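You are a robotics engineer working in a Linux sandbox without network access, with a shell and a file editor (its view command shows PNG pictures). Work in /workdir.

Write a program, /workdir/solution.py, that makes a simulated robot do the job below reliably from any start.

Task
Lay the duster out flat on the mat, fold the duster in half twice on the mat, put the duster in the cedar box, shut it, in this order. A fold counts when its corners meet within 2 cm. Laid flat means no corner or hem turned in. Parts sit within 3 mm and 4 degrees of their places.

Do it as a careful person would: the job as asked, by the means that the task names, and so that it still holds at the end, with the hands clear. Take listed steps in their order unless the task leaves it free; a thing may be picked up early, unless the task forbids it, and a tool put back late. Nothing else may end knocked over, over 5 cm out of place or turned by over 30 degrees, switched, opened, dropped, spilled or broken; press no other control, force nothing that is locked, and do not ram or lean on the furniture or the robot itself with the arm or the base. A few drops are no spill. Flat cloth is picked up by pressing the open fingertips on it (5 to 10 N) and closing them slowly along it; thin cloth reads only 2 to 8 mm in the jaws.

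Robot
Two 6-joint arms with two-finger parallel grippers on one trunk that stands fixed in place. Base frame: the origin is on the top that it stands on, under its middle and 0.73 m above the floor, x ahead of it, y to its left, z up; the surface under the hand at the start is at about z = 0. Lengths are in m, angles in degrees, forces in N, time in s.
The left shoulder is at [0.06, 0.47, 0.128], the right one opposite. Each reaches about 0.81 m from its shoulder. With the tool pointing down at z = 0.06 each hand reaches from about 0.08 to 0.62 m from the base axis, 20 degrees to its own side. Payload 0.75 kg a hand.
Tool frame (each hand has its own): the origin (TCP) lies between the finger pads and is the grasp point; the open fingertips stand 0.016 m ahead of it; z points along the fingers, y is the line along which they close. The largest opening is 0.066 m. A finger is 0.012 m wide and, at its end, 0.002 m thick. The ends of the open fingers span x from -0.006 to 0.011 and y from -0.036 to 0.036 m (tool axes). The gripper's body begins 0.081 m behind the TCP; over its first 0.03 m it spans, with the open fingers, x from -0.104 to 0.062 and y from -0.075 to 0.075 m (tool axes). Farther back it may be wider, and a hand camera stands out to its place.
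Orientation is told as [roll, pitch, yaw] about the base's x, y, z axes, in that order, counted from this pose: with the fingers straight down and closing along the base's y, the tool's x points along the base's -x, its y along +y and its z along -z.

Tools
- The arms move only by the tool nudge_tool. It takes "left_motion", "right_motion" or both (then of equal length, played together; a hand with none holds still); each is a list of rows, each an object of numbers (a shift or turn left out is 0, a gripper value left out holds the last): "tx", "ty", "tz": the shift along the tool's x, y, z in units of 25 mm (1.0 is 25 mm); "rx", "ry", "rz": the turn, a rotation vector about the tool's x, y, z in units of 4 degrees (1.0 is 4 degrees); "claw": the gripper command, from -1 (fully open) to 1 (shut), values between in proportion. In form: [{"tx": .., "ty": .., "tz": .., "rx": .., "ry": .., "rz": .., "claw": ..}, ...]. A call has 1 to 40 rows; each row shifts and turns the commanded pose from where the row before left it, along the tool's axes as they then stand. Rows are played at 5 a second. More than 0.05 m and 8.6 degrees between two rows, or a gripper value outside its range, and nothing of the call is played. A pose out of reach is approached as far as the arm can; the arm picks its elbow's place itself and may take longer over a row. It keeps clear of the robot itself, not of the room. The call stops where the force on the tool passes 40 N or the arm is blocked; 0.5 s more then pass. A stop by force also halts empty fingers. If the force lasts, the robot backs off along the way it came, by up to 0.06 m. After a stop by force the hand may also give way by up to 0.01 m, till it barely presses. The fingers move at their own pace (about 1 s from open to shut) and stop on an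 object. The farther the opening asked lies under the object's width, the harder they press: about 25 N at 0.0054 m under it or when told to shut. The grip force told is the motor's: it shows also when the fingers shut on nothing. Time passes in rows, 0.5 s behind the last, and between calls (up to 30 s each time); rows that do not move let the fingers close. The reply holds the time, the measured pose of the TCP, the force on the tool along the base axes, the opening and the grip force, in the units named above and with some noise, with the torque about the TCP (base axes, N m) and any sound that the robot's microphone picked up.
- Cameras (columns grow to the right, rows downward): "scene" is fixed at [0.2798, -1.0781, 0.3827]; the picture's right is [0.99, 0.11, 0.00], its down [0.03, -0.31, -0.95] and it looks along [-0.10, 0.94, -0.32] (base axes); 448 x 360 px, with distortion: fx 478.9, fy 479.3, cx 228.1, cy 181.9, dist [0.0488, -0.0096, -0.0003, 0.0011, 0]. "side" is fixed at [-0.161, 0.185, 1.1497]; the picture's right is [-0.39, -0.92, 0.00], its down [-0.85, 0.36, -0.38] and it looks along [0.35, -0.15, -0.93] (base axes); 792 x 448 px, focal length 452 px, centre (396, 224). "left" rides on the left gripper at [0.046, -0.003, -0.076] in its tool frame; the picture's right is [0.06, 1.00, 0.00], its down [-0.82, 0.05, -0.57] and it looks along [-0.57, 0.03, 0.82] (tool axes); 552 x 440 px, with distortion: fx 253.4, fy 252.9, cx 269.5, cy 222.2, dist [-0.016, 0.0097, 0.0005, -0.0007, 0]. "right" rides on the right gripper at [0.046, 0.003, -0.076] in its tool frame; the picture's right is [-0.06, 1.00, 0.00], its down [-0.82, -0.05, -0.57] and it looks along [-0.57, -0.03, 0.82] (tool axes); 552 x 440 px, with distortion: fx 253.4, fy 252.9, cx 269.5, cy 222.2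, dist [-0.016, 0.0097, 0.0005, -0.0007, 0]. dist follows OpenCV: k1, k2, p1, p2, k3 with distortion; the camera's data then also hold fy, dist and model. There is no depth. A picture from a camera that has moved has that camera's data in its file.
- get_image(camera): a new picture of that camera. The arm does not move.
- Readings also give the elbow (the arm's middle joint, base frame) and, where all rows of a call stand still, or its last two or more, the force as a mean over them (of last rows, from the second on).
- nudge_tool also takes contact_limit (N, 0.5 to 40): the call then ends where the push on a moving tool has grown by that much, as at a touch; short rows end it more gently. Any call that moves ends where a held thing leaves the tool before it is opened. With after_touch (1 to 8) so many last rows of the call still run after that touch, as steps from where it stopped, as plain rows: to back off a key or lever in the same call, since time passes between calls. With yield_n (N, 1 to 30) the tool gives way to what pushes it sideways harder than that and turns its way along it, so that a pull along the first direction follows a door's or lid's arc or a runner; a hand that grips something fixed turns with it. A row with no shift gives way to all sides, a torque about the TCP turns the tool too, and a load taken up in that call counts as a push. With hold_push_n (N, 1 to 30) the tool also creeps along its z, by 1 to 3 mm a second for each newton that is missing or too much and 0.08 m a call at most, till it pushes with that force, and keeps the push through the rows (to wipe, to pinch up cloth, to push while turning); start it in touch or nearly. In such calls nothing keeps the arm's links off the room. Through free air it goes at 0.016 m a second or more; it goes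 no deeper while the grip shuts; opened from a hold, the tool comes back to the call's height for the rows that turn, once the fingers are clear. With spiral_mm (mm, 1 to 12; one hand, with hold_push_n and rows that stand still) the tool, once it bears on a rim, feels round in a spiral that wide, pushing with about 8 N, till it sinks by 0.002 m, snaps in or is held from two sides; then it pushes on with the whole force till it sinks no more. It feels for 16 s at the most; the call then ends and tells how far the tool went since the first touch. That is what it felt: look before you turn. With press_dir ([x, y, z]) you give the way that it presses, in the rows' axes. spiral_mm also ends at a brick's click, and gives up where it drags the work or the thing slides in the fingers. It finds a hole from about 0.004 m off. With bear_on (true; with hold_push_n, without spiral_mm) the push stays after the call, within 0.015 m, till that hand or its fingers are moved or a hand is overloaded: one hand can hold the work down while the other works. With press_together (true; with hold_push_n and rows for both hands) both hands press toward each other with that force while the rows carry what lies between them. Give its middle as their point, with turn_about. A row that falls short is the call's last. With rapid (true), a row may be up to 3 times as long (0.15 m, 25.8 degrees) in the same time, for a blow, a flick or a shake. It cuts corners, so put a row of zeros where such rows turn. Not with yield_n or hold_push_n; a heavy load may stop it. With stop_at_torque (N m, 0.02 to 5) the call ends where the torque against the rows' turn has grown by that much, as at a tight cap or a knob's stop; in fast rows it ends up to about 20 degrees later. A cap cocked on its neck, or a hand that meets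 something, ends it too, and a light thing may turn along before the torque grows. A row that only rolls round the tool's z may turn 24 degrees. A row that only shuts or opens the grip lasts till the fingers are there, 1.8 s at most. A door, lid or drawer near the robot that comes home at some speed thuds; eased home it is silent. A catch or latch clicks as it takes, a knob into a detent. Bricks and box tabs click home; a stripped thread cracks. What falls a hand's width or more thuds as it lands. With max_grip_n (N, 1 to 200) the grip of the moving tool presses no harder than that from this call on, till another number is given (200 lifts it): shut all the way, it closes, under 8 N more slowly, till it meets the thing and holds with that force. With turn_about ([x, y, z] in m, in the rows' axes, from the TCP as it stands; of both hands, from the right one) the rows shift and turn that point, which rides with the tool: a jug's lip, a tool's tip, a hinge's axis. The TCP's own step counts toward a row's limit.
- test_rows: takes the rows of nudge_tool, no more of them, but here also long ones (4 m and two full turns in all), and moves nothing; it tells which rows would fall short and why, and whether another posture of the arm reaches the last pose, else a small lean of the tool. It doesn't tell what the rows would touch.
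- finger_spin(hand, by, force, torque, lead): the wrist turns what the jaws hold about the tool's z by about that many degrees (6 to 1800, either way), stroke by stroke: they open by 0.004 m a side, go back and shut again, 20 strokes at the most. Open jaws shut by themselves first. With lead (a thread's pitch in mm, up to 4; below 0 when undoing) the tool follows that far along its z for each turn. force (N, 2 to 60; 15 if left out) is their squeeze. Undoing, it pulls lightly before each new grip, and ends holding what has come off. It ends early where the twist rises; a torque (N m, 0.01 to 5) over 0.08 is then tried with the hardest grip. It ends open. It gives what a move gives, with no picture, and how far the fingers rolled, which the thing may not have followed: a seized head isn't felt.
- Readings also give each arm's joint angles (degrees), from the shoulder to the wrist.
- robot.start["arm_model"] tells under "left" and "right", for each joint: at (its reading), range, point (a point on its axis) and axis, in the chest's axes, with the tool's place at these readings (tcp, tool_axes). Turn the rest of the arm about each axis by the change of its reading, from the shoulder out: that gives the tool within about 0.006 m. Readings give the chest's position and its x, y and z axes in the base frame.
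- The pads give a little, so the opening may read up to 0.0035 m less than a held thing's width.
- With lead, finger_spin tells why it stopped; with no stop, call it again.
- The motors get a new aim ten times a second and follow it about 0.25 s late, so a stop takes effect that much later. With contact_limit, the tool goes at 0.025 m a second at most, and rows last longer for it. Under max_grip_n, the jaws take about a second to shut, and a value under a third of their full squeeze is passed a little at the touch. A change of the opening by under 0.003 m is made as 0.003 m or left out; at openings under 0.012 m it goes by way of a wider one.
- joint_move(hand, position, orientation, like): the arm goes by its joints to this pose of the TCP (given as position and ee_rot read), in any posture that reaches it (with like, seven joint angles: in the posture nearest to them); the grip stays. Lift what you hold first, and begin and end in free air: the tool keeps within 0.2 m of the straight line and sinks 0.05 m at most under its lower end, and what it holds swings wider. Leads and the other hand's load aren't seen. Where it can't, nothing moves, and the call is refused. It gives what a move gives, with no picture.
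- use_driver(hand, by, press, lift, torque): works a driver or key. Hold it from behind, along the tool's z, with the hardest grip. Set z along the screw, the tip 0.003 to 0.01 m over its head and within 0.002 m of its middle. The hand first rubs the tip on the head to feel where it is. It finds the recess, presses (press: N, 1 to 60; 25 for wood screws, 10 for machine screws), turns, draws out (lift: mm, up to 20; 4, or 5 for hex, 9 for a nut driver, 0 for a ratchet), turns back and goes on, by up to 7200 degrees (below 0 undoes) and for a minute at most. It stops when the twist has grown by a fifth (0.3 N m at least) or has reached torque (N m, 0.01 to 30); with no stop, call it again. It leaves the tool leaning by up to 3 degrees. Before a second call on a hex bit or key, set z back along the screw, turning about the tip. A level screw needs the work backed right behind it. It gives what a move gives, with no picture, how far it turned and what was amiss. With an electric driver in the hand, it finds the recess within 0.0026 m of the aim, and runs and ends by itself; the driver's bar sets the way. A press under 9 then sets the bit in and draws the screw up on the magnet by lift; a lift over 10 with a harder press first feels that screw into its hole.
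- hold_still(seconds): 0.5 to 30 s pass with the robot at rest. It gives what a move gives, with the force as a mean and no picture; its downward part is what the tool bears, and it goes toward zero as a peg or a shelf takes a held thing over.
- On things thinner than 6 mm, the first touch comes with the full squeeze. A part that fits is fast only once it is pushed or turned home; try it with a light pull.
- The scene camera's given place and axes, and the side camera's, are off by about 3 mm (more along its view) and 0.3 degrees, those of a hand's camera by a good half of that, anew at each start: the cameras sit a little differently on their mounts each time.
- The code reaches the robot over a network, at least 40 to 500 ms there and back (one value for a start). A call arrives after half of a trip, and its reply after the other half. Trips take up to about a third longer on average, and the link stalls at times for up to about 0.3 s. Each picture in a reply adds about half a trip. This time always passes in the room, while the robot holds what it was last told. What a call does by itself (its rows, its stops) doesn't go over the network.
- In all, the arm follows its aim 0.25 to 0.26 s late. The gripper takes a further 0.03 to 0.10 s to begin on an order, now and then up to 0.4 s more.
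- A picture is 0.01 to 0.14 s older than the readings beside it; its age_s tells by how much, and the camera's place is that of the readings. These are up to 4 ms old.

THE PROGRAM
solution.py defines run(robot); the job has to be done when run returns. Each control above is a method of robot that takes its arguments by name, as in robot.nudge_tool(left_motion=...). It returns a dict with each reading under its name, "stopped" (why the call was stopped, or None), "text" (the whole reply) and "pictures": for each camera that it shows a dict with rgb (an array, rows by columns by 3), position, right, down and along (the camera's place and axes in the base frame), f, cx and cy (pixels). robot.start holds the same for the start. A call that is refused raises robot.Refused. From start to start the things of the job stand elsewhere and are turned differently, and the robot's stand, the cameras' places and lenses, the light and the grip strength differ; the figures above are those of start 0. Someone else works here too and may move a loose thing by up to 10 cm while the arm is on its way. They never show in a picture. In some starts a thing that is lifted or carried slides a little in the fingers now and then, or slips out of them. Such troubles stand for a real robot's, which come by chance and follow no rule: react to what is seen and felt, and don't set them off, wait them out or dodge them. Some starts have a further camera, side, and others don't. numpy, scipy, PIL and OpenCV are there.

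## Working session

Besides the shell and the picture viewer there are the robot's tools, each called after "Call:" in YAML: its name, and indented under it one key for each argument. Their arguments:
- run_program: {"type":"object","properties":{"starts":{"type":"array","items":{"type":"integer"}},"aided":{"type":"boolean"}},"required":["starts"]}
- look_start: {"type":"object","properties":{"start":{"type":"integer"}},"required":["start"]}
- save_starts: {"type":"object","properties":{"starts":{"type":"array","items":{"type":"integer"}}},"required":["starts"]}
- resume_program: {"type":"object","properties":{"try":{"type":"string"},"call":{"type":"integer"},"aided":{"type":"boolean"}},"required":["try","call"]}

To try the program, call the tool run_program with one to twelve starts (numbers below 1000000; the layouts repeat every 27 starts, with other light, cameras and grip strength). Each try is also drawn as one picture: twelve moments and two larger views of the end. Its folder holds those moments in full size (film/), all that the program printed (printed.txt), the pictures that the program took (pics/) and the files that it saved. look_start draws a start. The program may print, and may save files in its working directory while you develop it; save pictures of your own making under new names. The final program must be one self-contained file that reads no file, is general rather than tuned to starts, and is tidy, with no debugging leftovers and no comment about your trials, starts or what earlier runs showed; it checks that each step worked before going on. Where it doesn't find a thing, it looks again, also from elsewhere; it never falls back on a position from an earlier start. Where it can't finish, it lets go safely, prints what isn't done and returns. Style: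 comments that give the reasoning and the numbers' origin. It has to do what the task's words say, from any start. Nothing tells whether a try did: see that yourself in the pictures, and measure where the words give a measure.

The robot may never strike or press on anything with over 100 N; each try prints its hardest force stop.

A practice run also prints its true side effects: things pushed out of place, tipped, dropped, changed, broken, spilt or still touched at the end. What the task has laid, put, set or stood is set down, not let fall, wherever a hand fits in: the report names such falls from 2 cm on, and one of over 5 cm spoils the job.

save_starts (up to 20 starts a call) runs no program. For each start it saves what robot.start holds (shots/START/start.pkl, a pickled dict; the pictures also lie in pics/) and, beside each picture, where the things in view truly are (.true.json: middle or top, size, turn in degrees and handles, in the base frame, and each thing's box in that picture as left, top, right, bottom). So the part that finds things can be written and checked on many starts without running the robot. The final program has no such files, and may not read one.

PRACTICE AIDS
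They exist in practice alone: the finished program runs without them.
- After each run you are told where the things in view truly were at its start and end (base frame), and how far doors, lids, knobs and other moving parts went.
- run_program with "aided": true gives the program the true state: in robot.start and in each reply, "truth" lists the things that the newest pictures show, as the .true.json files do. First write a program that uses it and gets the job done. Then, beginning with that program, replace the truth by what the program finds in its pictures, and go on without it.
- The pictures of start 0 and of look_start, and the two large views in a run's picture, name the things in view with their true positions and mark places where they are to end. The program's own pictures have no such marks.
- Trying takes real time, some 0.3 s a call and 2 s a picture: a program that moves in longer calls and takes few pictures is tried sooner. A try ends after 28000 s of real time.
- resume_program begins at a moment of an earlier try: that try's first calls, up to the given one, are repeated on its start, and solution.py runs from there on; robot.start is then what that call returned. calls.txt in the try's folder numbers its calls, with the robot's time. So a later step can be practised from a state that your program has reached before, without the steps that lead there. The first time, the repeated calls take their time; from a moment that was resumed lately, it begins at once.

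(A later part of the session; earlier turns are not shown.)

View /workdir/tmp/a.png

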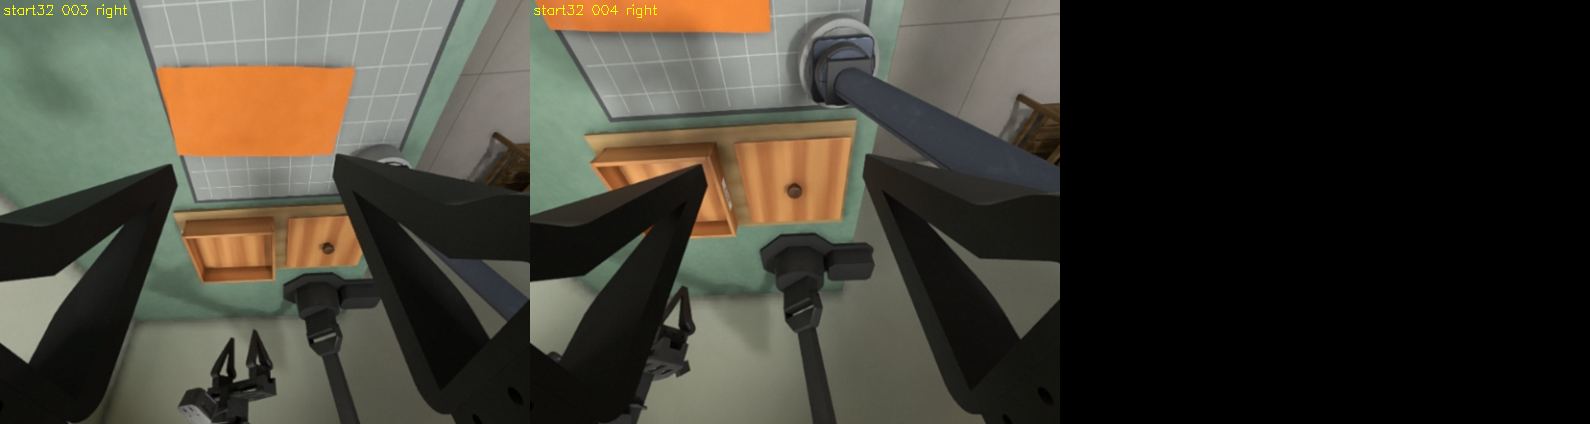

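```bash
cd /workdir && cat runs/071_start32/log.txt | cut -c1-220 | tail -60 && wc -l src/*.py && cat exp.py
```

```text
 #2 look 2 right 
 #4 t270.2 r 7 [0.2099, -0.2161, 0.3171] [1.2, -11.5, 95.1] F [4.5, 6.8, 5.5] w 0.0657 0.0   
 #5 look 3 right 
 #7 t273.8 r 7 [0.0632, -0.0355, 0.3194] [1.2, -10.2, 95.3] F [-0.5, -11.9, -9.8] w 0.0657 0.1   
 #8 look 4 right 
QUAD 1 x t274 #8 open 0.52 mid [215, -114] sides [276, 137, 270, 136] diag [307, 304] blunt [4, 3, 2, 1] tip [116, 113, 104, 117] stray 2 true sides [6, 270, 8, 268] diag [276, 263] open 0.52 top 0.013 z[3, 1, 1, 1]
STEP F2 t274 #8
 #9 t277.1 r 9 [0.2708, -0.2641, 0.215] [3.0, -0.2, 54.8] F [6.6, 6.9, 4.1] w 0.0657 0.1   
PLAN TurnOver tried 1 tests 1 cpu 0.2 0
 #11 t280.6 l 11 [0.3124, -0.0586, 0.0543] [-2.3, -30.7, 0.1] F [0.0, -1.5, 4.3] w 0.03 0.1   
 #11 t280.6 r 11 [0.2704, -0.2644, 0.2144] [3.1, -0.2, 54.7] F [4.9, 5.9, 2.0] w 0.0297 0.1   
 #12 t281.8 l 2 [0.3124, -0.0564, 0.0467] [-1.7, -30.6, -0.1] F [-0.7, -2.8, 3.8] w 0.03 0.0   
 #13 t283.8 l 6 [0.3125, -0.0565, 0.0317] [-1.7, -30.7, -0.2] F [0.44, -2.28, 4.2] w 0.03 0.0   
 #14 t285.6 l 5 [0.3126, -0.0567, 0.0224] [-1.7, -30.9, -0.1] F [-1.68, 5.5, 5.35] w 0.03 0.1   
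 #15 t287.2 l 4 [0.3129, -0.0572, 0.0223] [-1.9, -31.1, 0.1] F [0.06, -2.16, 6.89] w 0.0297 0.1   
 #16 t288.8 l 4 [0.313, -0.0573, 0.0223] [-1.9, -31.1, 0.1] F [-1.2, 1.9, 7.9] w 0.0297 0.1   
 #17 t290.4 l 4 [0.3132, -0.058, 0.0224] [-2.2, -31.2, 0.2] F [-0.32, -0.58, 8.56] w 0.0297 0.1   
 #18 t292.0 l 4 [0.3132, -0.0581, 0.0224] [-2.2, -31.2, 0.2] F [-1.06, 0.91, 8.48] w 0.0297 0.0   
 #19 t293.6 l 4 [0.3133, -0.0581, 0.0224] [-2.2, -31.3, 0.2] F [-1.24, 2.78, 9.24] w 0.0297 0.0   
 #20 t300.8 l 8 [0.316, -0.07, 0.0224] [-2.4, -31.6, 0.3] F [-3.19, 11.55, 7.72] w 0.006 11.3   
 #21 t303.0 l 7 [0.3107, -0.0686, 0.0428] [-28.5, -26.5, 12.4] F [4.5, -15.2, -3.7] w 0.0018 32.9   
 #22 t304.2 l 2 [0.3101, -0.0695, 0.0486] [-29.2, -26.0, 12.7] F [0.7, -0.6, -8.0] w 0.0018 32.9   
 #23 t305.4 l 2 [0.3106, -0.0708, 0.0536] [-29.7, -26.0, 13.0] F [2.1, -6.4, -5.4] w 0.0018 32.6   
 #24 t308.2 r 10 [0.3776, -0.0797, 0.0544] [52.3, -5.3, 58.8] F [2.1, 1.0, 3.7] w 0.0498 0.0   
 #25 t310.0 r 5 [0.3695, -0.0849, 0.0375] [52.6, -4.6, 58.3] F [14.66, 8.59, -0.33] w 0.0495 0.0   
 #26 t311.8 r 5 [0.3692, -0.0849, 0.0374] [52.2, -4.6, 58.3] F [15.08, 8.89, -0.47] w 0.0495 0.2   
 #27 t314.2 r 8 [0.3446, -0.0966, 0.0369] [51.2, -3.9, 55.7] F [19.6, 5.6, -3.5] w 0.0492 0.1   
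 #28 t315.4 r 2 [0.321, -0.0779, 0.0383] [51.8, -4.7, 59.0] F [16.9, 4.7, -6.5] w 0.0489 0.1   
 #29 t318.9 r 14 [0.2921, -0.1097, 0.0522] [53.5, -3.4, 58.8] F [-8.5, -6.3, 1.7] w 0.0498 0.0  STOP stopped in row 14 (right hand): the force on the tool passed its limit at 40 N (the readings are from after th 
CRASH Traceback (most recent call last):
  File "solution.py", line 2064, in run
    try: main()
         ~~~~^^
  File "solution.py", line 2103, in main
    q=job.fold(q,second_folds,STRIP,PACKET); edge_views(job,(0.16,)); job.scout.rest()
  File "solution.py", line 1986, in <lambda>
    old=getattr(owner,name); setattr(owner,name,lambda *a,**k: f(old,*a,**k)); return f
                                                               ~^^^^^^^^^^^^
  File "solution.py", line 2029, in _
    def _(old,job,q,folds,*a): SPY.kind='F1' if folds is first_folds else 'F2'; log('STEP',SPY.kind,SPY.now()); return old(job,q,folds,*a)
                                                                                                                       ~~~^^^^^^^^^^^^^^^^
  File "solution.py", line 1847, in fold
    if plan.take(self.rig) and plan.carry(self.rig):
       ~~~~~~~~~^^^^^^^^^^
  File "solution.py", line 1986, in <lambda>
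    old=getattr(owner,name); setattr(owner,name,lambda *a,**k: f(old,*a,**k)); return f
                                                               ~^^^^^^^^^^^^
  File "solution.py", line 2090, in _
    ok=old(p,rig); shot('right','scooped'); log('ACT scoop',ok,[a.width for a in rig.arms],'tips',mm([a.tip for a in rig.arms]),'plan',mm([p.starts[a] for a in rig.arms]),pairs(),SPY.now()); return ok
  File "solution.py", line 1554, in take
    scoop(rig, rig.right, self.run, self.axes[rig.right][0], self.OPENING)
    ~~~~~^^^^^^^^^^^^^^^^^^^^^^^^^^^^^^^^^^^^^^^^^^^^^^^^^^^^^^^^^^^^^^^^^
  File "solution.py", line 1215, in scoop
    rig.settle({arm: pose}, within=0.003, tries=1)
    ~~~~~~~~~~^^^^^^^^^^^^^^^^^^^^^^^^^^^^^^^^^^^^
  File "solution.py", line 354, in settle
    raise Trouble("a hand is held back from its place")
<run_path>.Trouble: a hand is held back from its place

END t319 #29
   95 src/10_base.py
  283 src/20_arm.py
   85 src/30_view.py
  172 src/40_mat.py
  158 src/50_cloth.py
  123 src/55_box.py
  176 src/58_scout.py
  252 src/60_hands.py
  107 src/70_flat.py
  162 src/75_fold.py
   60 src/80_lid.py
  251 src/90_job.py
 1924 total
exec(open('/workdir/tmp/f2h.py').read())
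def main():
    job=rejob(); rig=job.rig; SPY.kind='x'
    job.last_seen=vec(0.21,-0.11); q=Quad(job.look(0.17,0.005))
    q=job.fold(q,second_folds,STRIP,PACKET); edge_views(job,(0.16,)); job.scout.rest()
    job.stow(q)
```

```bash
cd /workdir && cat src/10_base.py src/20_arm.py
```

```text
import itertools

import cv2
import numpy as np
from scipy import ndimage
from scipy.optimize import least_squares

# ---------------------------------------------------------------- geometry

UP = np.array([0.0, 0.0, 1.0])
FINGERS_DOWN = np.diag([-1.0, 1.0, -1.0])   # the tool's axes at roll = pitch = yaw = 0
TIP_AHEAD = 0.016                           # fingertips ahead of the TCP
FULL_OPENING = 0.066


class Trouble(Exception):
    """A step cannot be carried out as planned."""


def vec(*parts):
    return np.hstack(parts).astype(float)


def norm(v):
    return float(np.linalg.norm(v))


def unit(v):
    return np.asarray(v, float) / max(norm(v), 1e-12)


def heading(degrees):
    return vec(np.cos(np.radians(degrees)), np.sin(np.radians(degrees)))


def bearing(v):
    return float(np.degrees(np.arctan2(v[1], v[0])))


def across(v):
    """The level vector a quarter turn to the left of v."""
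    return vec(-v[1], v[0])


def wrap(angle, period=360.0):
    return (angle + period / 2) % period - period / 2


def rotation(rotvec):
    return cv2.Rodrigues(np.asarray(rotvec, float))[0]


def rotvec_of(R):
    axis = 0.5 * vec(R[2, 1] - R[1, 2], R[0, 2] - R[2, 0], R[1, 0] - R[0, 1])
    cosine = (np.trace(R) - 1) / 2
    if cosine < -0.99:
        return cv2.Rodrigues(np.ascontiguousarray(R))[0].ravel()
    return unit(axis) * np.arctan2(norm(axis), cosine)


def spin(axis, degrees):
    return rotation(np.eye(3)["xyz".index(axis)] * np.radians(degrees))


def pose_of(position, R):
    T = np.eye(4)
    T[:3, :3], T[:3, 3] = R, position
    return T


def inverse(T):
    return pose_of(-T[:3, :3].T @ T[:3, 3], T[:3, :3].T)


def shifted(T, by):
    return pose_of(T[:3, 3] + by, T[:3, :3])


def between(A, B, share):
    turn = rotvec_of(A[:3, :3].T @ B[:3, :3])
    return pose_of(A[:3, 3] + share * (B[:3, 3] - A[:3, 3]), A[:3, :3] @ rotation(share * turn))


def attitude(yaw, lean=0.0):
    """Fingers down, closing across the yaw, leaning toward the yaw: both tips stay level."""
    return spin("z", yaw) @ spin("y", -lean) @ FINGERS_DOWN


def tip_pose(point, R):
    """The TCP's pose that puts the fingertips at this point."""
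    return pose_of(point - TIP_AHEAD * R[:, 2], R)


def tip_of(T):
    return T[:3, 3] + TIP_AHEAD * T[:3, 2]
# ---------------------------------------------------------------- the arms

# Spread of an arm's errors: six joint offsets (rad), then the shift of its foot, the shift of
# its camera on the mount (m) and the camera's turn (rad).  The sizes are those of the data sheet:
# some millimetres and 2 to 6 degrees at the tool, mostly from the light wrist joints.
ERROR_SPREAD = vec(np.radians([0.5, 0.5, 0.5, 2.5, 2.5, 3.5]), [0.006] * 3, [0.002] * 3,
                   np.radians([0.2] * 3))

# A hand as three boxes in its tool's axes: the fingers' rail, the bracket with the camera, the wrist.
# The robot's own check of its rows leaves the bracket out, so two hands are kept apart here.
HAND_PARTS = np.array([[(-0.05, -0.076, -0.105), (0.03, 0.076, -0.075)],
                       [(-0.124, -0.025, -0.145), (0.062, 0.025, -0.085)],
                       [(-0.05, -0.04, -0.2), (0.05, 0.04, -0.1)]])
HAND = np.vstack([list(itertools.product(*np.linspace(low, high, 5).T)) for low, high in HAND_PARTS])
HANDS_APART = 0.012


def placed(points, T):
    return points @ T[:3, :3].T + T[:3, 3]


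def hands_gap(A, B):
    points = np.vstack([placed(HAND, inverse(A) @ B), placed(HAND, inverse(B) @ A)])[:, None]
    outside = np.maximum(np.maximum(HAND_PARTS[:, 0] - points, points - HAND_PARTS[:, 1]), 0)
    return np.linalg.norm(outside, axis=2).min()


class Arm:
    """One arm: its readings, its kinematics and its calibration.

    Poses are true ones, in the frame that the mat's grid fixes, unless they are called 'read'.
    """

    def __init__(self, name, start):
        model = start["arm_model"][name]
        chest = pose_of(start["chest position"], np.array(start["chest axes"]).T)
        self.name = name
        self.joints = [i for i, axis in enumerate(model["axis"]) if any(axis)]
        self.axes = [unit(chest[:3, :3] @ model["axis"][i]) for i in self.joints]
        self.points = [(chest @ vec(model["point"][i], 1))[:3] for i in self.joints]
        self.rest_angles = np.radians(model["at"])[self.joints]
        self.limits = np.radians(model["range"])[self.joints]
        left, _, right = np.linalg.svd(np.array(model["tool_axes"]).T)
        self.rest_pose = chest @ pose_of(model["tcp"], left @ right)
        self.shoulder = self.points[1]
        self.errors = np.zeros(len(ERROR_SPREAD))
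        self.update(start)
        self.forget_command()
        self.view = self.grey = None        # its camera's last picture, and the mat's colour in it

    def update(self, reply):
        roll, pitch, yaw = reply[self.name + "_ee_rot"]
        R = spin("z", yaw) @ spin("y", pitch) @ spin("x", roll) @ FINGERS_DOWN
        self.read_pose = pose_of(reply[self.name + "_position"], R)
        self.angles = np.radians(reply[self.name + "_joint angles"])[self.joints]
        self.width = reply[self.name + "_width"]
        self.force = vec(reply.get(self.name + "_mean force", reply[self.name + "_ft_force"]))

    def forget_command(self):
        """After a stop or a regulated push the robot goes on from where the tool is."""
        self.command, self.command_angles = self.read_pose, self.angles

    def chain(self, angles):
        """The tool's pose at these joint angles, and the Jacobian there."""
        T, axes, points = np.eye(4), [], []
        for axis, point, change in zip(self.axes, self.points, angles - self.rest_angles):
            axes.append(T[:3, :3] @ axis)
            points.append(T[:3, :3] @ point + T[:3, 3])
            R = rotation(axis * change)
            T = T @ pose_of(point - R @ point, R)
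        T = T @ self.rest_pose
        return T, np.hstack([np.cross(axes, T[:3, 3] - points), axes]).T

    def pose_at(self, angles, errors=None):
        errors = self.errors if errors is None else errors
        return shifted(self.chain(angles + errors[:6])[0], errors[6:9])

    def correction(self, angles, errors=None):
        """What turns a read pose at these joint readings into the true one."""
        return self.pose_at(angles, errors) @ inverse(self.chain(angles)[0])

    def camera_pose(self, angles, told, errors=None):
        errors = self.errors if errors is None else errors
        return self.correction(angles, errors) @ told @ pose_of(errors[9:12], rotation(errors[12:]))

    @property
    def pose(self):
        return self.correction(self.angles) @ self.read_pose

    @property
    def aim(self):
        return self.correction(self.command_angles) @ self.command

    @property
    def tip(self):
        return tip_of(self.pose)

    def solve(self, pose, near=None, margin=2.0):
        """Joint readings that truly give this pose, or None if it is out of reach."""
        goal = shifted(pose, -self.errors[6:9])
        if near is None:
            near = self.posture_toward(pose)
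        angles = near + self.errors[:6]
        for _ in range(40):
            T, J = self.chain(angles)
            miss = vec(goal[:3, 3] - T[:3, 3], rotvec_of(goal[:3, :3] @ T[:3, :3].T))
            if norm(miss) < 2e-5:
                angles = angles - self.errors[:6]
                room = np.minimum(angles - self.limits[:, 0], self.limits[:, 1] - angles)
                # A nearly straight elbow can neither feel nor hold a height.
                bent = angles[2] > np.radians(15 + margin)
                return angles if bent and room.min() > np.radians(margin) else None
            step = np.linalg.solve(J.T @ J + 1e-6 * np.eye(6), J.T @ miss)
            angles = angles + step * min(1.0, 0.4 / np.abs(step).max())
        return None

    def posture_toward(self, pose):
        """An elbow-up posture that faces this pose, as a first guess for solve."""
        facing = bearing(pose[:3, 3] - self.shoulder)
        roll = wrap(bearing(pose[:3, 1]) - 90 - facing)
        sense = np.sign(self.axes[0][2])
        return np.radians([sense * facing, 15, 90, 0, 75, -sense * roll])

    def reaches(self, pose, margin=6.0):
        return self.solve(pose, margin=margin) is not None

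    def toward(self, point, R):
        """The fingertips at this point, leaning outward from R as far as the reach calls for."""
        axis = -vec(across(unit((point - self.shoulder)[:2])), 0)
        for lean in range(0, 58, 3):
            pose = tip_pose(point, rotation(axis * np.radians(lean)) @ R)
            if self.reaches(pose):
                return pose
        raise Trouble(f"the {self.name} arm does not reach {np.round(point, 3)}")

    def rows(self, track):
        """Rows for a list of (pose, opening), and the command that they leave."""
        rows, command, angles = [], self.command, self.command_angles
        for pose, opening in track:
            solved = None if pose is None else self.solve(pose, angles, margin=-10.0)
            angles = angles if solved is None else solved
            goal = command if pose is None else inverse(self.correction(angles)) @ pose
            step = inverse(command) @ goal
            amounts = vec(step[:3, 3] / 0.025, np.degrees(rotvec_of(step[:3, :3])) / 4)
            rows.append(dict(zip(("tx", "ty", "tz", "rx", "ry", "rz"), amounts.round(5).tolist())))
            if opening is not None:
                rows[-1]["claw"] = float(np.clip(1 - 2 * opening / FULL_OPENING, -1, 1))
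            command = goal
        return rows, command, angles


class Rig:
    """Both arms and the cameras."""

    ROWS_PER_SECOND = 5
    MOST_ROWS = 40

    def __init__(self, robot):
        self.robot = robot
        self.left, self.right = Arm("left", robot.start), Arm("right", robot.start)
        self.arms = (self.left, self.right)
        for arm in self.arms:
            self.look(arm)

    def other(self, arm):
        return self.left if arm is self.right else self.right

    def play(self, tracks, **options):
        """Plays {arm: [(pose or None, opening or None), ...]}; tells why it stopped, or None."""
        count = max(len(track) for track in tracks.values())
        tracks = {arm: track + [(None, None)] * (count - len(track)) for arm, track in tracks.items()}
        for first in range(0, count, self.MOST_ROWS):
            plans = {arm: arm.rows(track[first:first + self.MOST_ROWS]) for arm, track in tracks.items()}
            motions = {arm.name + "_motion": plan[0] for arm, plan in plans.items()}
            try:
                reply = self.robot.nudge_tool(**motions, **options)
            except self.robot.Refused as refusal:
                raise Trouble(f"a move was refused: {refusal}")
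            for arm in self.arms:
                arm.update(reply)
            stopped = reply["stopped"] or ("out of reach" if "out of reach" in reply["text"] else None)
            for arm, (_, command, angles) in plans.items():
                arm.command, arm.command_angles = command, angles
                if stopped or "hold_push_n" in options:
                    arm.forget_command()
            if stopped:
                return stopped
        return None

    def move(self, ways, speed=0.18, opening=None, **options):
        """Moves {arm: pose or list of poses} in step along straight lines, easing in and out."""
        ways = {arm: [arm.aim] + (way if isinstance(way, list) else [way]) for arm, way in ways.items()}
        # 38 degrees a second stays under the 8.6 degrees that a plain row may turn.
        times, turn_rate = [0.0], np.radians(76 if options.get("rapid") else 38)
        for leg in range(len(next(iter(ways.values()))) - 1):
            steps = [inverse(way[leg]) @ way[leg + 1] for way in ways.values()]
            needs = [max(norm(step[:3, 3]) / speed, norm(rotvec_of(step[:3, :3])) / turn_rate) for step in steps]
            times.append(times[-1] + max(1e-4, *needs))
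        count = int(np.ceil(times[-1] * self.ROWS_PER_SECOND + 1.5))
        pace = np.minimum(1, np.minimum(np.arange(count) + 1, count - np.arange(count)) / 2)
        moments = np.cumsum(pace) / pace.sum() * times[-1]
        places = np.interp(moments, times, np.arange(len(times)))
        legs = np.minimum(places.astype(int), len(times) - 2)
        tracks = {arm: [(between(way[leg], way[leg + 1], place - leg), opening)
                        for leg, place in zip(legs, places)] for arm, way in ways.items()}
        return self.play(tracks, **options)

    @staticmethod
    def ways(stages):
        """Each arm's poses in a list of {arm: pose}; an arm that a stage leaves out waits."""
        ways = {arm: [arm.aim] for stage in stages for arm in stage}
        for stage in stages:
            for arm, way in ways.items():
                way.append(stage.get(arm, way[-1]))
        return {arm: way[1:] for arm, way in ways.items()}

    def follow(self, stages, **options):
        return self.move(self.ways(stages), **options)

    def route(self, goals):
        """Stages to {arm: pose} along straight lines in the joints, which never wind a wrist up."""
        ends = {arm: arm.solve(pose) for arm, pose in goals.items()}
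        if any(end is None for end in ends.values()):
            raise Trouble("a pose is out of reach")
        return [{arm: arm.pose_at(arm.command_angles + (end - arm.command_angles) * share)
                 for arm, end in ends.items()} for share in (0.25, 0.5, 0.75)] + [goals]

    def travel(self, goals, opening=FULL_OPENING):
        """Takes empty hands through free air."""
        stopped = self.follow(self.route(goals), speed=0.24, opening=opening)
        if stopped:
            raise Trouble(f"a hand was stopped on its way: {stopped}")

    def allows(self, stages):
        """Whether the arms get through a list of {arm: pose} without meeting the robot itself."""
        if not all(arm.reaches(pose, margin=1.0) for stage in stages for arm, pose in stage.items()):
            return False
        pair = {arm: arm.aim for arm in self.arms}
        for stage in stages:
            before, pair = pair, {**pair, **stage}
            for share in (0.5, 1.0):
                if hands_gap(*(between(before[arm], pair[arm], share) for arm in self.arms)) < HANDS_APART:
                    return False
        motions = {arm.name + "_motion": arm.rows([(pose, None) for pose in way])[0]
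                   for arm, way in self.ways(stages).items()}
        try:
            return "short" not in self.robot.test_rows(**motions)["text"]
        except self.robot.Refused:
            return False

    def settle(self, goals, within=0.0015, tries=3):
        """Friction leaves the soft joints short of their aim: aims past it by what is missing."""
        for _ in range(tries):
            misses = {arm: (goal[:3, 3] - arm.pose[:3, 3], goal[:3, :3] @ arm.pose[:3, :3].T)
                      for arm, goal in goals.items()}
            if max(norm(shift) for shift, _ in misses.values()) > 0.025:
                raise Trouble("a hand is held back from its place")
            tracks = {arm: [(pose_of(arm.aim[:3, 3] + shift, turn @ arm.aim[:3, :3]), None), (None, None)]
                      for arm, (shift, turn) in misses.items()
                      if max(norm(shift), 0.2 * norm(rotvec_of(turn))) > within}
            if not tracks:
                return
            self.play(tracks)

    def sink_toward(self, arm, goal, heights):
        """Comes down over a pose in steps, and puts right on each what the last one missed.

        A joint that turns back loses some millimetres to friction, so the hand never stops sinking.
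        """
        for height in heights:
            miss = goal[:3, 3] + UP * height - arm.pose[:3, 3]
            turn = goal[:3, :3] @ arm.pose[:3, :3].T
            aim = pose_of(arm.aim[:3, 3] + vec(miss[:2], min(miss[2], -0.001)), turn @ arm.aim[:3, :3])
            if self.play({arm: [(between(arm.aim, aim, 0.6), None), (aim, None)] + [(None, None)] * 3}):
                return

    def jaws(self, arms, opening, rows=2, **options):
        return self.play({arm: [(None, opening)] * rows for arm in arms}, **options)

    def look(self, arm):
        picture = self.robot.get_image(camera=arm.name)["pictures"][arm.name]
        arm.view = View(picture, arm)
        return arm.view
```

```bash
cd /workdir && cat src/60_hands.py src/75_fold.py
```

```text
# ---------------------------------------------------------------- handling cloth

class Grip:
    """Where and how a hand pinches; 'slide' is the way it moves to keep one finger on its spot."""

    def __init__(self, spot, R, slide=(0.0, 0.0), floor=0.0):
        self.spot, self.R, self.slide, self.floor = vec(spot), R, vec(slide), floor

    def pose(self, height):
        return tip_pose(vec(self.spot, self.floor + height), self.R)

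    def shut(self, bite):
        """The same grip once the fingers have closed."""
        return Grip(self.spot + self.slide * (bite - 0.008) / 2, self.R, self.slide, self.floor)

    def touch_height(self):
        """A leaning finger lands on a corner 8 mm from its middle; the cloth is 1 mm thick."""
        return self.floor + 0.001 + 0.008 * np.sqrt(1 - self.R[2, 2] ** 2)


def grips_at(arm, spot, closing, slide=(0.0, 0.0), floor=0.0, leans=None):
    """The ways to pinch here along this direction, with the easiest first."""
    facing = bearing(spot - arm.shoulder[:2])
    yaws = sorted((bearing(closing) + 90, bearing(closing) - 90), key=lambda yaw: abs(wrap(yaw - facing)))
    for yaw in yaws:
        for lean in leans or (0, 10, -10, 20, -20, 30, -30, 38):
            grip = Grip(spot, attitude(yaw, lean), slide, floor)
            if all(arm.reaches(grip.pose(z)) for z in (0.0, 0.03)):
                yield grip
                break


def hold(arms, rows):
    return {arm: [(None, None)] * rows for arm in arms}


def approach(rig, poses):
    """The stages that bring hands down to {arm: pose} from 7 cm above; an idle hand makes room."""
    above = {arm: arm.toward(tip_of(poses[arm]) + 0.07 * UP, poses[arm][:3, :3]) if arm in poses
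             else resting_pose(arm) for arm in rig.arms}
    return rig.route(above) + [poses]


def hover(grips):
    return {arm: grip.pose(0.03) for arm, grip in grips.items()}


def come_to(rig, poses, opening):
    stopped = rig.follow(approach(rig, poses), speed=0.24, opening=opening)
    if stopped:
        raise Trouble(f"a hand was stopped on its way: {stopped}")
    rig.settle(poses, within=0.002, tries=1)


def touch_down(rig, grips, push):
    """Sets the hovering fingertips on their spots with this force.

    The joints' friction shows in the force, so it is counted from what it reads on the way down.
    """
    def sink(shifts, shares):
        rig.play({arm: [(shifted(arm.aim, shift * share), None) for share in shares] + [(None, None)] * 3
                  for arm, shift in shifts.items()})

    sink({arm: UP * (grip.floor + 0.014 - arm.tip[2]) for arm, grip in grips.items()}, (0.4, 0.8, 1.0))
    idle = {arm: arm.force[2] for arm in grips}
    sink({arm: vec(0.8 * (grip.spot - arm.tip[:2]), grip.touch_height() - 0.001 - arm.tip[2])
          for arm, grip in grips.items()}, (0.6, 1.0))
    for _ in range(6):
        missing = {arm: push - arm.force[2] + idle[arm] for arm in grips}
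        if max(missing.values()) < 1.5:
            break
        # The arm gives about 1 mm for 3 N.
        sink({arm: -UP * min(lack / 3000, 0.002) for arm, lack in missing.items() if lack >= 1.5}, (1.0,))


def pinch(rig, grips, bite, push):
    """Presses the open fingertips on the cloth and closes them slowly; True if all hands hold."""
    come_to(rig, hover(grips), bite)
    touch_down(rig, grips, push)
    aims = {arm: arm.aim for arm in grips}
    # The pleat giving way between the fingers can end a call early, so it may take several.
    for _ in range(5):
        now = min(bite, max(arm.width for arm in grips))
        openings = vec(np.linspace(now, 0, 2 + int(now / 0.005))[1:], 0, 0)
        closed = (bite - np.maximum(openings - 0.003, 0.003)) / 2
        if not rig.play({arm: [(shifted(aims[arm], vec(grip.slide, 0) * way), opening)
                               for way, opening in zip(closed, openings)] for arm, grip in grips.items()}):
            break
    return holding(grips)


def beak(direction, tilt, side):
    """Fingers that point this way, tilted from the vertical, with one of them under the other."""
    return rotation(-vec(across(direction), 0) * np.radians(tilt)) @ attitude(bearing(direction) + side)


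def skimming(place, R, opening, height=0.004):
    """A beak's pose with its lower fingertip just over this place; lower still, it sticks on the mat."""
    return tip_pose(vec(place, height) + R[:, 1] * np.sign(R[2, 1]) * opening / 2, R)


def scoop(rig, arm, places, R, opening):
    """Runs a hovering beak's lower finger along these places, under the cloth, and shuts it at the last."""
    poses = [skimming(place, R, opening) for place in places]
    rig.sink_toward(arm, poses[0], (0.004, 0.0))
    for pose in poses[1:]:
        # The aim stays ahead of the hand by what friction holds it back.
        rig.move({arm: shifted(arm.aim, pose[:3, 3] - arm.pose[:3, 3])}, speed=0.035)
        rig.settle({arm: pose}, within=0.003, tries=1)
    lead = arm.aim[:3, 3] - arm.pose[:3, 3]
    for _ in range(3):
        openings = vec(np.linspace(min(arm.width, opening), 0, 8)[1:], 0, 0)
        if not rig.play({arm: [(shifted(skimming(places[-1], R, now, 0.011 - 0.007 * now / opening), lead), now)
                               for now in openings]}):
            break


def holding(arms):
    """Empty jaws read 0 and a pleat of one layer about 2 mm."""
    return all(0.0008 < arm.width < 0.02 for arm in arms)


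def at_height(arm, height):
    return arm.toward(vec(tip_of(arm.aim)[:2], height), arm.aim[:3, :3])


def rise(rig, arms, height=0.11):
    low = [arm for arm in arms if arm.tip[2] < height - 0.01]
    if low:
        rig.move({arm: at_height(arm, height) for arm in low}, speed=0.15)


def let_go(rig, arms, lowest=lambda place: 0.015, opening=0.04):
    """Sets down what the hands may hold, opens them and lifts them clear."""
    high = [arm for arm in arms if holding([arm]) and arm.tip[2] > lowest(arm.tip[:2]) + 0.015]
    if high:
        rig.move({arm: at_height(arm, lowest(arm.tip[:2])) for arm in high})
    shut = [arm for arm in arms if arm.width < opening - 0.005]
    if shut:
        rig.jaws(shut, opening, rows=4)
    rise(rig, arms)


def smooth_and_let_go(rig, grips, bite):
    """Opens the fingers while they press lightly, which irons the pleat out again."""
    rig.move({arm: shifted(arm.aim, UP * (Grip((0, 0), arm.pose[:3, :3]).touch_height() + 0.001 - arm.tip[2]))
              for arm in grips}, speed=0.04)
    openings = vec(0, 0, np.linspace(0.006, bite, 6), bite)
    rig.play({arm: [(shifted(arm.aim, vec(-grip.slide, abs(arm.aim[2, 1])) * opening / 2), opening)
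                    for opening in openings]
              for arm, grip in grips.items()}, hold_push_n=3.5)
    rise(rig, grips)


def carried(grips, middle, height, turn=0.0, ahead=None):
    """The hands' poses with their pinches moved as one to this middle, and turned about it.

    The hands keep their lean, unless 'ahead' tells how far the fingers are to point forward.  Side
    by side, they then need 0.18 m between their pinches, and splay by what is missing of that.
    """
    before, poses = np.mean([grip.spot for grip in grips.values()], axis=0), {}
    for arm, grip in grips.items():
        out, R = spin("z", turn)[:2, :2] @ (grip.spot - before), spin("z", turn) @ grip.R
        if ahead is not None:
            yaw, splay = bearing(out * (out @ R[:2, 1])) - 90, max(0.0, 0.09 - norm(out)) / 0.07
            R = rotation(vec(across(unit(out)), 0) * splay) @ attitude(yaw, ahead * heading(yaw)[0])
        poses[arm] = arm.toward(vec(middle + out, height), R)
    return poses


class Lay:
    """A plan: pinch, lift until the cloth hangs free, then lower it along a line so that it trails."""

    def __init__(self, grips, bite, hang, start, end, turn, ahead=None):
        self.grips, self.bite, self.start, self.end = grips, bite, start, end
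        grips = {arm: grip.shut(bite) for arm, grip in grips.items()}
        self.shut = {arm: grip.pose(0.005) for arm, grip in grips.items()}
        if len(grips) == 2 and hands_gap(*self.shut.values()) < HANDS_APART:
            raise Trouble("the hands would meet")
        self.turned = {arm: Grip(grip.spot, grip.R, spin("z", turn)[:2, :2] @ grip.slide)
                       for arm, grip in grips.items()}
        here = np.mean([grip.spot for grip in grips.values()], axis=0)
        top = hang + 0.025
        clear = min(top, 0.16)
        self.up = [carried(grips, here, 0.06), carried(grips, here, clear)]
        self.up += [carried(grips, here + (start - here) * share, clear + (top - clear) * min(1, 2 * share),
                            turn * share, None if ahead is None or share < 0.5 else 0)
                    for share in (0.2, 0.4, 0.6, 0.8, 1.0)]
        # The way is longer than the drop.  What is to spare drags the hem just after it has
        # touched, so that it points backward before the rest comes down on it.
        spare = max(0.0, norm(end - start) - top)
        heights = vec(top - 0.03, top - 0.06, np.linspace(top - 0.06, 0.035, 4)[1:], 0.012)
        ways = top - heights + spare * vec(0.2, 0.7, 0.8, 0.9, 1.0, 1.0)
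        self.down = [carried(grips, start + (end - start) * share, height, turn, ahead and ahead * share ** 2)
                     for share, height in zip(ways / ways[-1], heights)]

    def stages(self, rig):
        return approach(rig, hover(self.grips)) + [self.shut] + self.up + self.down

    def take(self, rig, push=6.0):
        return pinch(rig, self.grips, self.bite, push)

    def carry(self, rig, speed=0.12):
        """True if the cloth stayed in all hands until it lay."""
        if rig.follow(self.up, speed=min(speed, 0.16)) or not holding(self.grips):
            return False
        rig.play(hold(self.grips, 3))       # the swing dies down
        if speed < 0.24:
            return not rig.follow(self.down, speed=speed) and holding(self.grips)
        return not (rig.follow(self.down[:-1], speed=speed, rapid=True) or rig.follow(self.down[-1:], speed=0.1))


class Wipe:
    """A plan: drag shut fingertips over the cloth; strokes are {arm: (grip, shift)}."""

    def __init__(self, strokes):
        self.grips = {arm: grip for arm, (grip, _) in strokes.items()}
        self.shifts = {arm: vec(shift, 0) for arm, (_, shift) in strokes.items()}

    def stages(self, rig):
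        return approach(rig, hover(self.grips)) + [
            {arm: shifted(grip.pose(0.005), share * self.shifts[arm]) for arm, grip in self.grips.items()}
            for share in (0, 1)]

    def carry(self, rig):
        come_to(rig, hover(self.grips), 0.0)
        rig.move({arm: shifted(arm.aim, UP * (grip.touch_height() - arm.tip[2]))
                  for arm, grip in self.grips.items()}, speed=0.05)
        shares = vec(0, np.linspace(0, 1, int(max(map(norm, self.shifts.values())) / 0.006) + 2))
        rig.play({arm: [(shifted(arm.aim, shift * share), None) for share in shares]
                  for arm, shift in self.shifts.items()}, hold_push_n=3.5)
        rise(rig, self.grips)


def clears(stages, wooden):
    """Whether the hands keep over the height of the box wherever it may stand."""
    hand = np.vstack([HAND, [(0, y, TIP_AHEAD) for y in (-0.02, 0.02)]])
    points = np.vstack([placed(hand, pose) for stage in stages for pose in stage.values()])
    return not np.any(wooden(points[:, :2]) & (points[:, 2] < BOX_RIM + 0.006))


def first_feasible(rig, makers, wooden=None):
    """The first plan that the arms can carry out; each maker builds one or raises Trouble."""
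    for make in makers:
        try:
            plan = make()
            stages = plan.stages(rig)
        except Trouble:
            continue
        if (wooden is None or clears(stages, wooden)) and rig.allows(stages):
            return plan
    return None
# ---------------------------------------------------------------- plans for folding and stowing

def first_folds(rig, flat, place):
    """Pinched up by the middles of its side hems, the cloth hangs in two equal halves: that is the fold.

    The hands then turn a quarter and lay it over to the left.
    """
    right, left = flat.at(0.5, 0), flat.at(0.5, 1)
    along = unit(left - right)
    spots = left - 0.022 * along, right + 0.022 * along
    for end_y, way, crease, lean in itertools.product((0.095, 0.075, 0.055), (0.18, 0.16), (180, 0), (9, 13)):
        grips = {arm: Grip(spot, attitude(bearing(along) + 90 + 90 * side_of(arm), lean))
                 for arm, spot in zip(rig.arms, spots)}
        end = place + vec(-0.004, end_y)
        yield lambda: Lay(grips, 0.044, 0.13, end - vec(0, way), end, wrap(crease - bearing(along)))


class TurnOver:
    """A plan for the second fold: the strip's far end is turned over onto its near end.

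    A pinch from above would leave the lower layer behind.  So the left hand pinches the crease, which
    joins the layers, and lifts it.  The right hand puts a finger into the gap, runs it along under
    the far edge and takes the two corners by their faces.
    """

    BITE, OPENING = 0.03, 0.05              # of the left hand and of the right
    # The holds, as distances from the far edge and from the strip's side.
    CREASE_HOLD, CORNER_HOLD = (0.035, 0.022), (0.028, 0.02)
    LIFT = 0.038

    def __init__(self, rig, strip, near_end, lean):
        left, right = rig.arms
        ahead = self.ahead = unit(strip.at(1, 0.5) - strip.at(0, 0.5))
        aside = self.aside = across(ahead)
        yaw = bearing(ahead)
        # The strip is first drawn ahead, so that the left hand ends clear of the mast.
        self.drag = ahead * max(0.01, near_end - strip.at(0, 1)[0])
        self.target = strip.at(0, 0) + self.drag
        self.starts, self.ends = {}, {}
        for arm, side, (depth, inset) in ((left, 1, self.CREASE_HOLD), (right, 0, self.CORNER_HOLD)):
            inward = unit(strip.at(1, 1 - side) - strip.at(1, side)) * inset
            self.starts[arm] = strip.at(1, side) - depth * ahead + inward
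            self.ends[arm] = strip.at(0, side) + self.drag + depth * ahead - side_of(arm) * inset * aside
        # The inner finger stays put, while the outer one pushes the crease up against it.
        self.grips = {left: Grip(self.starts[left] + aside * self.BITE / 2, attitude(yaw, lean), -aside)}
        # Each hand's axes at the start, at the top and at the end.  Both keep their wrists outward.
        tilt = lambda degrees: rotation(-vec(ahead, 0) * np.radians(degrees))
        self.axes = {left: (tilt(25) @ attitude(yaw, lean), attitude(yaw - 90, 42), tilt(35) @ attitude(yaw - 180, 20)),
                     right: (beak(heading(yaw + 150), 50, -90), attitude(yaw + 90, 36), beak(heading(yaw + 30), 45, 90))}
        self.heights = {left: (self.LIFT, 0.02), right: (0.02, 0.012)}
        # Lifted, the crease gives way toward the hems, or it would draw them after it.
        self.lift = [tip_pose(vec(self.starts[left], 0.015), attitude(yaw, lean)),
                     tip_pose(vec(self.starts[left] - 0.005 * aside, self.LIFT), self.axes[left][0])]
        gap = strip.at(1, 1) - 0.035 * aside
        self.run = [gap + 0.014 * ahead, gap - self.CORNER_HOLD[0] * ahead, self.starts[right]]
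        self.before = skimming(self.run[0] + 0.008 * ahead, self.axes[right][0], self.OPENING, 0.014)

    def arc(self, shares, shift=0.0):
        """Stages of the turn.  It is flatter than a half circle, so the cloth never pulls taut."""
        stages = []
        for share in shares:
            stages.append({})
            for arm, axes in self.axes.items():
                start, end = self.starts[arm] + self.drag, self.ends[arm] + shift
                half = int(share > 0.5)
                R = between(pose_of(0, axes[half]), pose_of(0, axes[half + 1]), 2 * share - half)[:3, :3]
                height = np.interp(share, (0, 1), self.heights[arm]) + 0.33 * norm(end - start) * np.sin(np.pi * share)
                stages[-1][arm] = tip_pose(vec(start + (end - start) * (1 - np.cos(np.pi * share)) / 2, height), R)
        return stages

    def reach_in(self, rig):
        return rig.route({rig.right: shifted(self.before, vec(0.02 * self.ahead, 0.05))}) + [{rig.right: self.before}]

    def stages(self, rig):
        run = [{rig.right: skimming(place, self.axes[rig.right][0], self.OPENING)} for place in self.run]
        return (approach(rig, hover(self.grips)) + [{rig.left: pose} for pose in self.lift]
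                + self.reach_in(rig) + run + self.arc(np.linspace(0, 1, 9)))

    def take(self, rig):
        if not pinch(rig, self.grips, self.BITE, 6.0) or rig.move({rig.left: self.lift}, speed=0.06):
            return False
        rig.settle({rig.left: self.lift[-1]}, tries=2)
        if rig.follow(self.reach_in(rig), speed=0.2, opening=self.OPENING):
            return False
        scoop(rig, rig.right, self.run, self.axes[rig.right][0], self.OPENING)
        # Two flat layers read 2.4 mm, and one reads half of that.
        return holding(rig.arms) and rig.right.width > 0.0017

    def corner_shift(self, view):
        """How far the near corner lies from where it is expected: the stiff crease pushes it about."""
        chart = Chart(self.target, 0.07, 0.001)
        cloth = chart.draw(view, (hues(view)[0] > 0.3) & (view.rgb[..., 0] > 0.4 * view.arm.grey[0]), 0.002) > 0.5
        places = chart.places[grow(shrink(cloth, 1), 1)] - self.target
        if len(places):
            shift = places[np.argmin(places @ (self.ahead + self.aside))]
            if norm(shift) < 0.025:
                return shift
        return vec(0, 0)

    def carry(self, rig):
        """True if the cloth stayed in both hands until it lay."""
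        if rig.follow(self.arc(np.linspace(0, 0.87, 8)), speed=0.1) or not holding(rig.arms):
            return False
        last, = self.arc([1.0], self.corner_shift(rig.look(rig.right)))
        rig.move(last, speed=0.06)
        rig.settle(last, tries=2)
        rig.jaws(rig.arms, 0.02, rows=4)
        rig.move({arm: shifted(arm.aim, -0.05 * arm.aim[:3, 2]) for arm in rig.arms}, speed=0.06)
        return True


def second_folds(rig, strip, place):
    for near_end, lean in itertools.product((-0.105, -0.09), (30, 36)):
        yield lambda: TurnOver(rig, strip, place[0] + near_end, lean)


class Stow:
    """A plan: the left hand takes the packet by its closed corner and lays it into the box.

    All layers meet at that corner, so none can shift against another while they hang from it.
    """

    OPENING, DEPTH = 0.04, 0.018
    # The fingertips' way down, as (distance past the box's middle along its diagonal, height).  The
    # packet hangs 0.17 m long: its low end brushes over the rim, and so trails when it lands.
    WAY_IN = ((-0.17, 0.26), (-0.17, 0.22), (-0.10, 0.20), (-0.04, 0.16), (0.01, 0.11), (0.05, 0.07), (0.08, 0.042))

    def __init__(self, arm, packet, box, side):
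        self.arm = arm
        out = unit(packet.at(1, 1) - packet.middle)
        reach = packet.outline.rim @ out
        corner = packet.outline.rim[reach > reach.max() - 0.015].mean(0)
        corner = corner + out * (reach.max() - corner @ out)
        self.run = [corner + 0.012 * out, corner - self.DEPTH * out]
        self.R = beak(-out, 45, side)
        self.before = {arm: skimming(self.run[0], self.R, self.OPENING, 0.012)}
        middle, yaw = box
        diagonal = heading(bearing(out) + wrap(yaw + 45 - bearing(out), 90))
        held, over = self.run[1], middle + self.WAY_IN[0][0] * diagonal
        self.way = [tip_pose(vec(held - 0.01 * out, 0.04), self.R), tip_pose(vec(held - 0.05 * out, 0.13), self.R),
                    tip_pose(vec((held - 0.05 * out + over) / 2, 0.23), beak(-out, 39, side))]
        self.way += [tip_pose(vec(middle + way * diagonal, height), beak(-diagonal, 33, side))
                     for way, height in self.WAY_IN]

    def stages(self, rig):
        return approach(rig, self.before) + [{self.arm: pose} for pose in self.way]

    def take(self, rig):
        come_to(rig, self.before, self.OPENING)
        scoop(rig, self.arm, self.run, self.R, self.OPENING)
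        return holding([self.arm])

    def carry(self, rig):
        """True if the packet stayed in the hand until it lay in the box."""
        arm = self.arm
        if rig.move({arm: self.way}, speed=0.1) or not holding([arm]):
            return False
        pose = arm.aim
        upward = pose[:3, 1] * np.sign(pose[2, 1])
        rig.play({arm: [(shifted(pose, upward * opening / 2), opening) for opening in (0.007, 0.014, 0.02, 0.02)]})
        rig.move({arm: [shifted(arm.aim, -pose[:3, 2] * way) for way in (0.03, 0.1)]}, speed=0.07)
        return True
```

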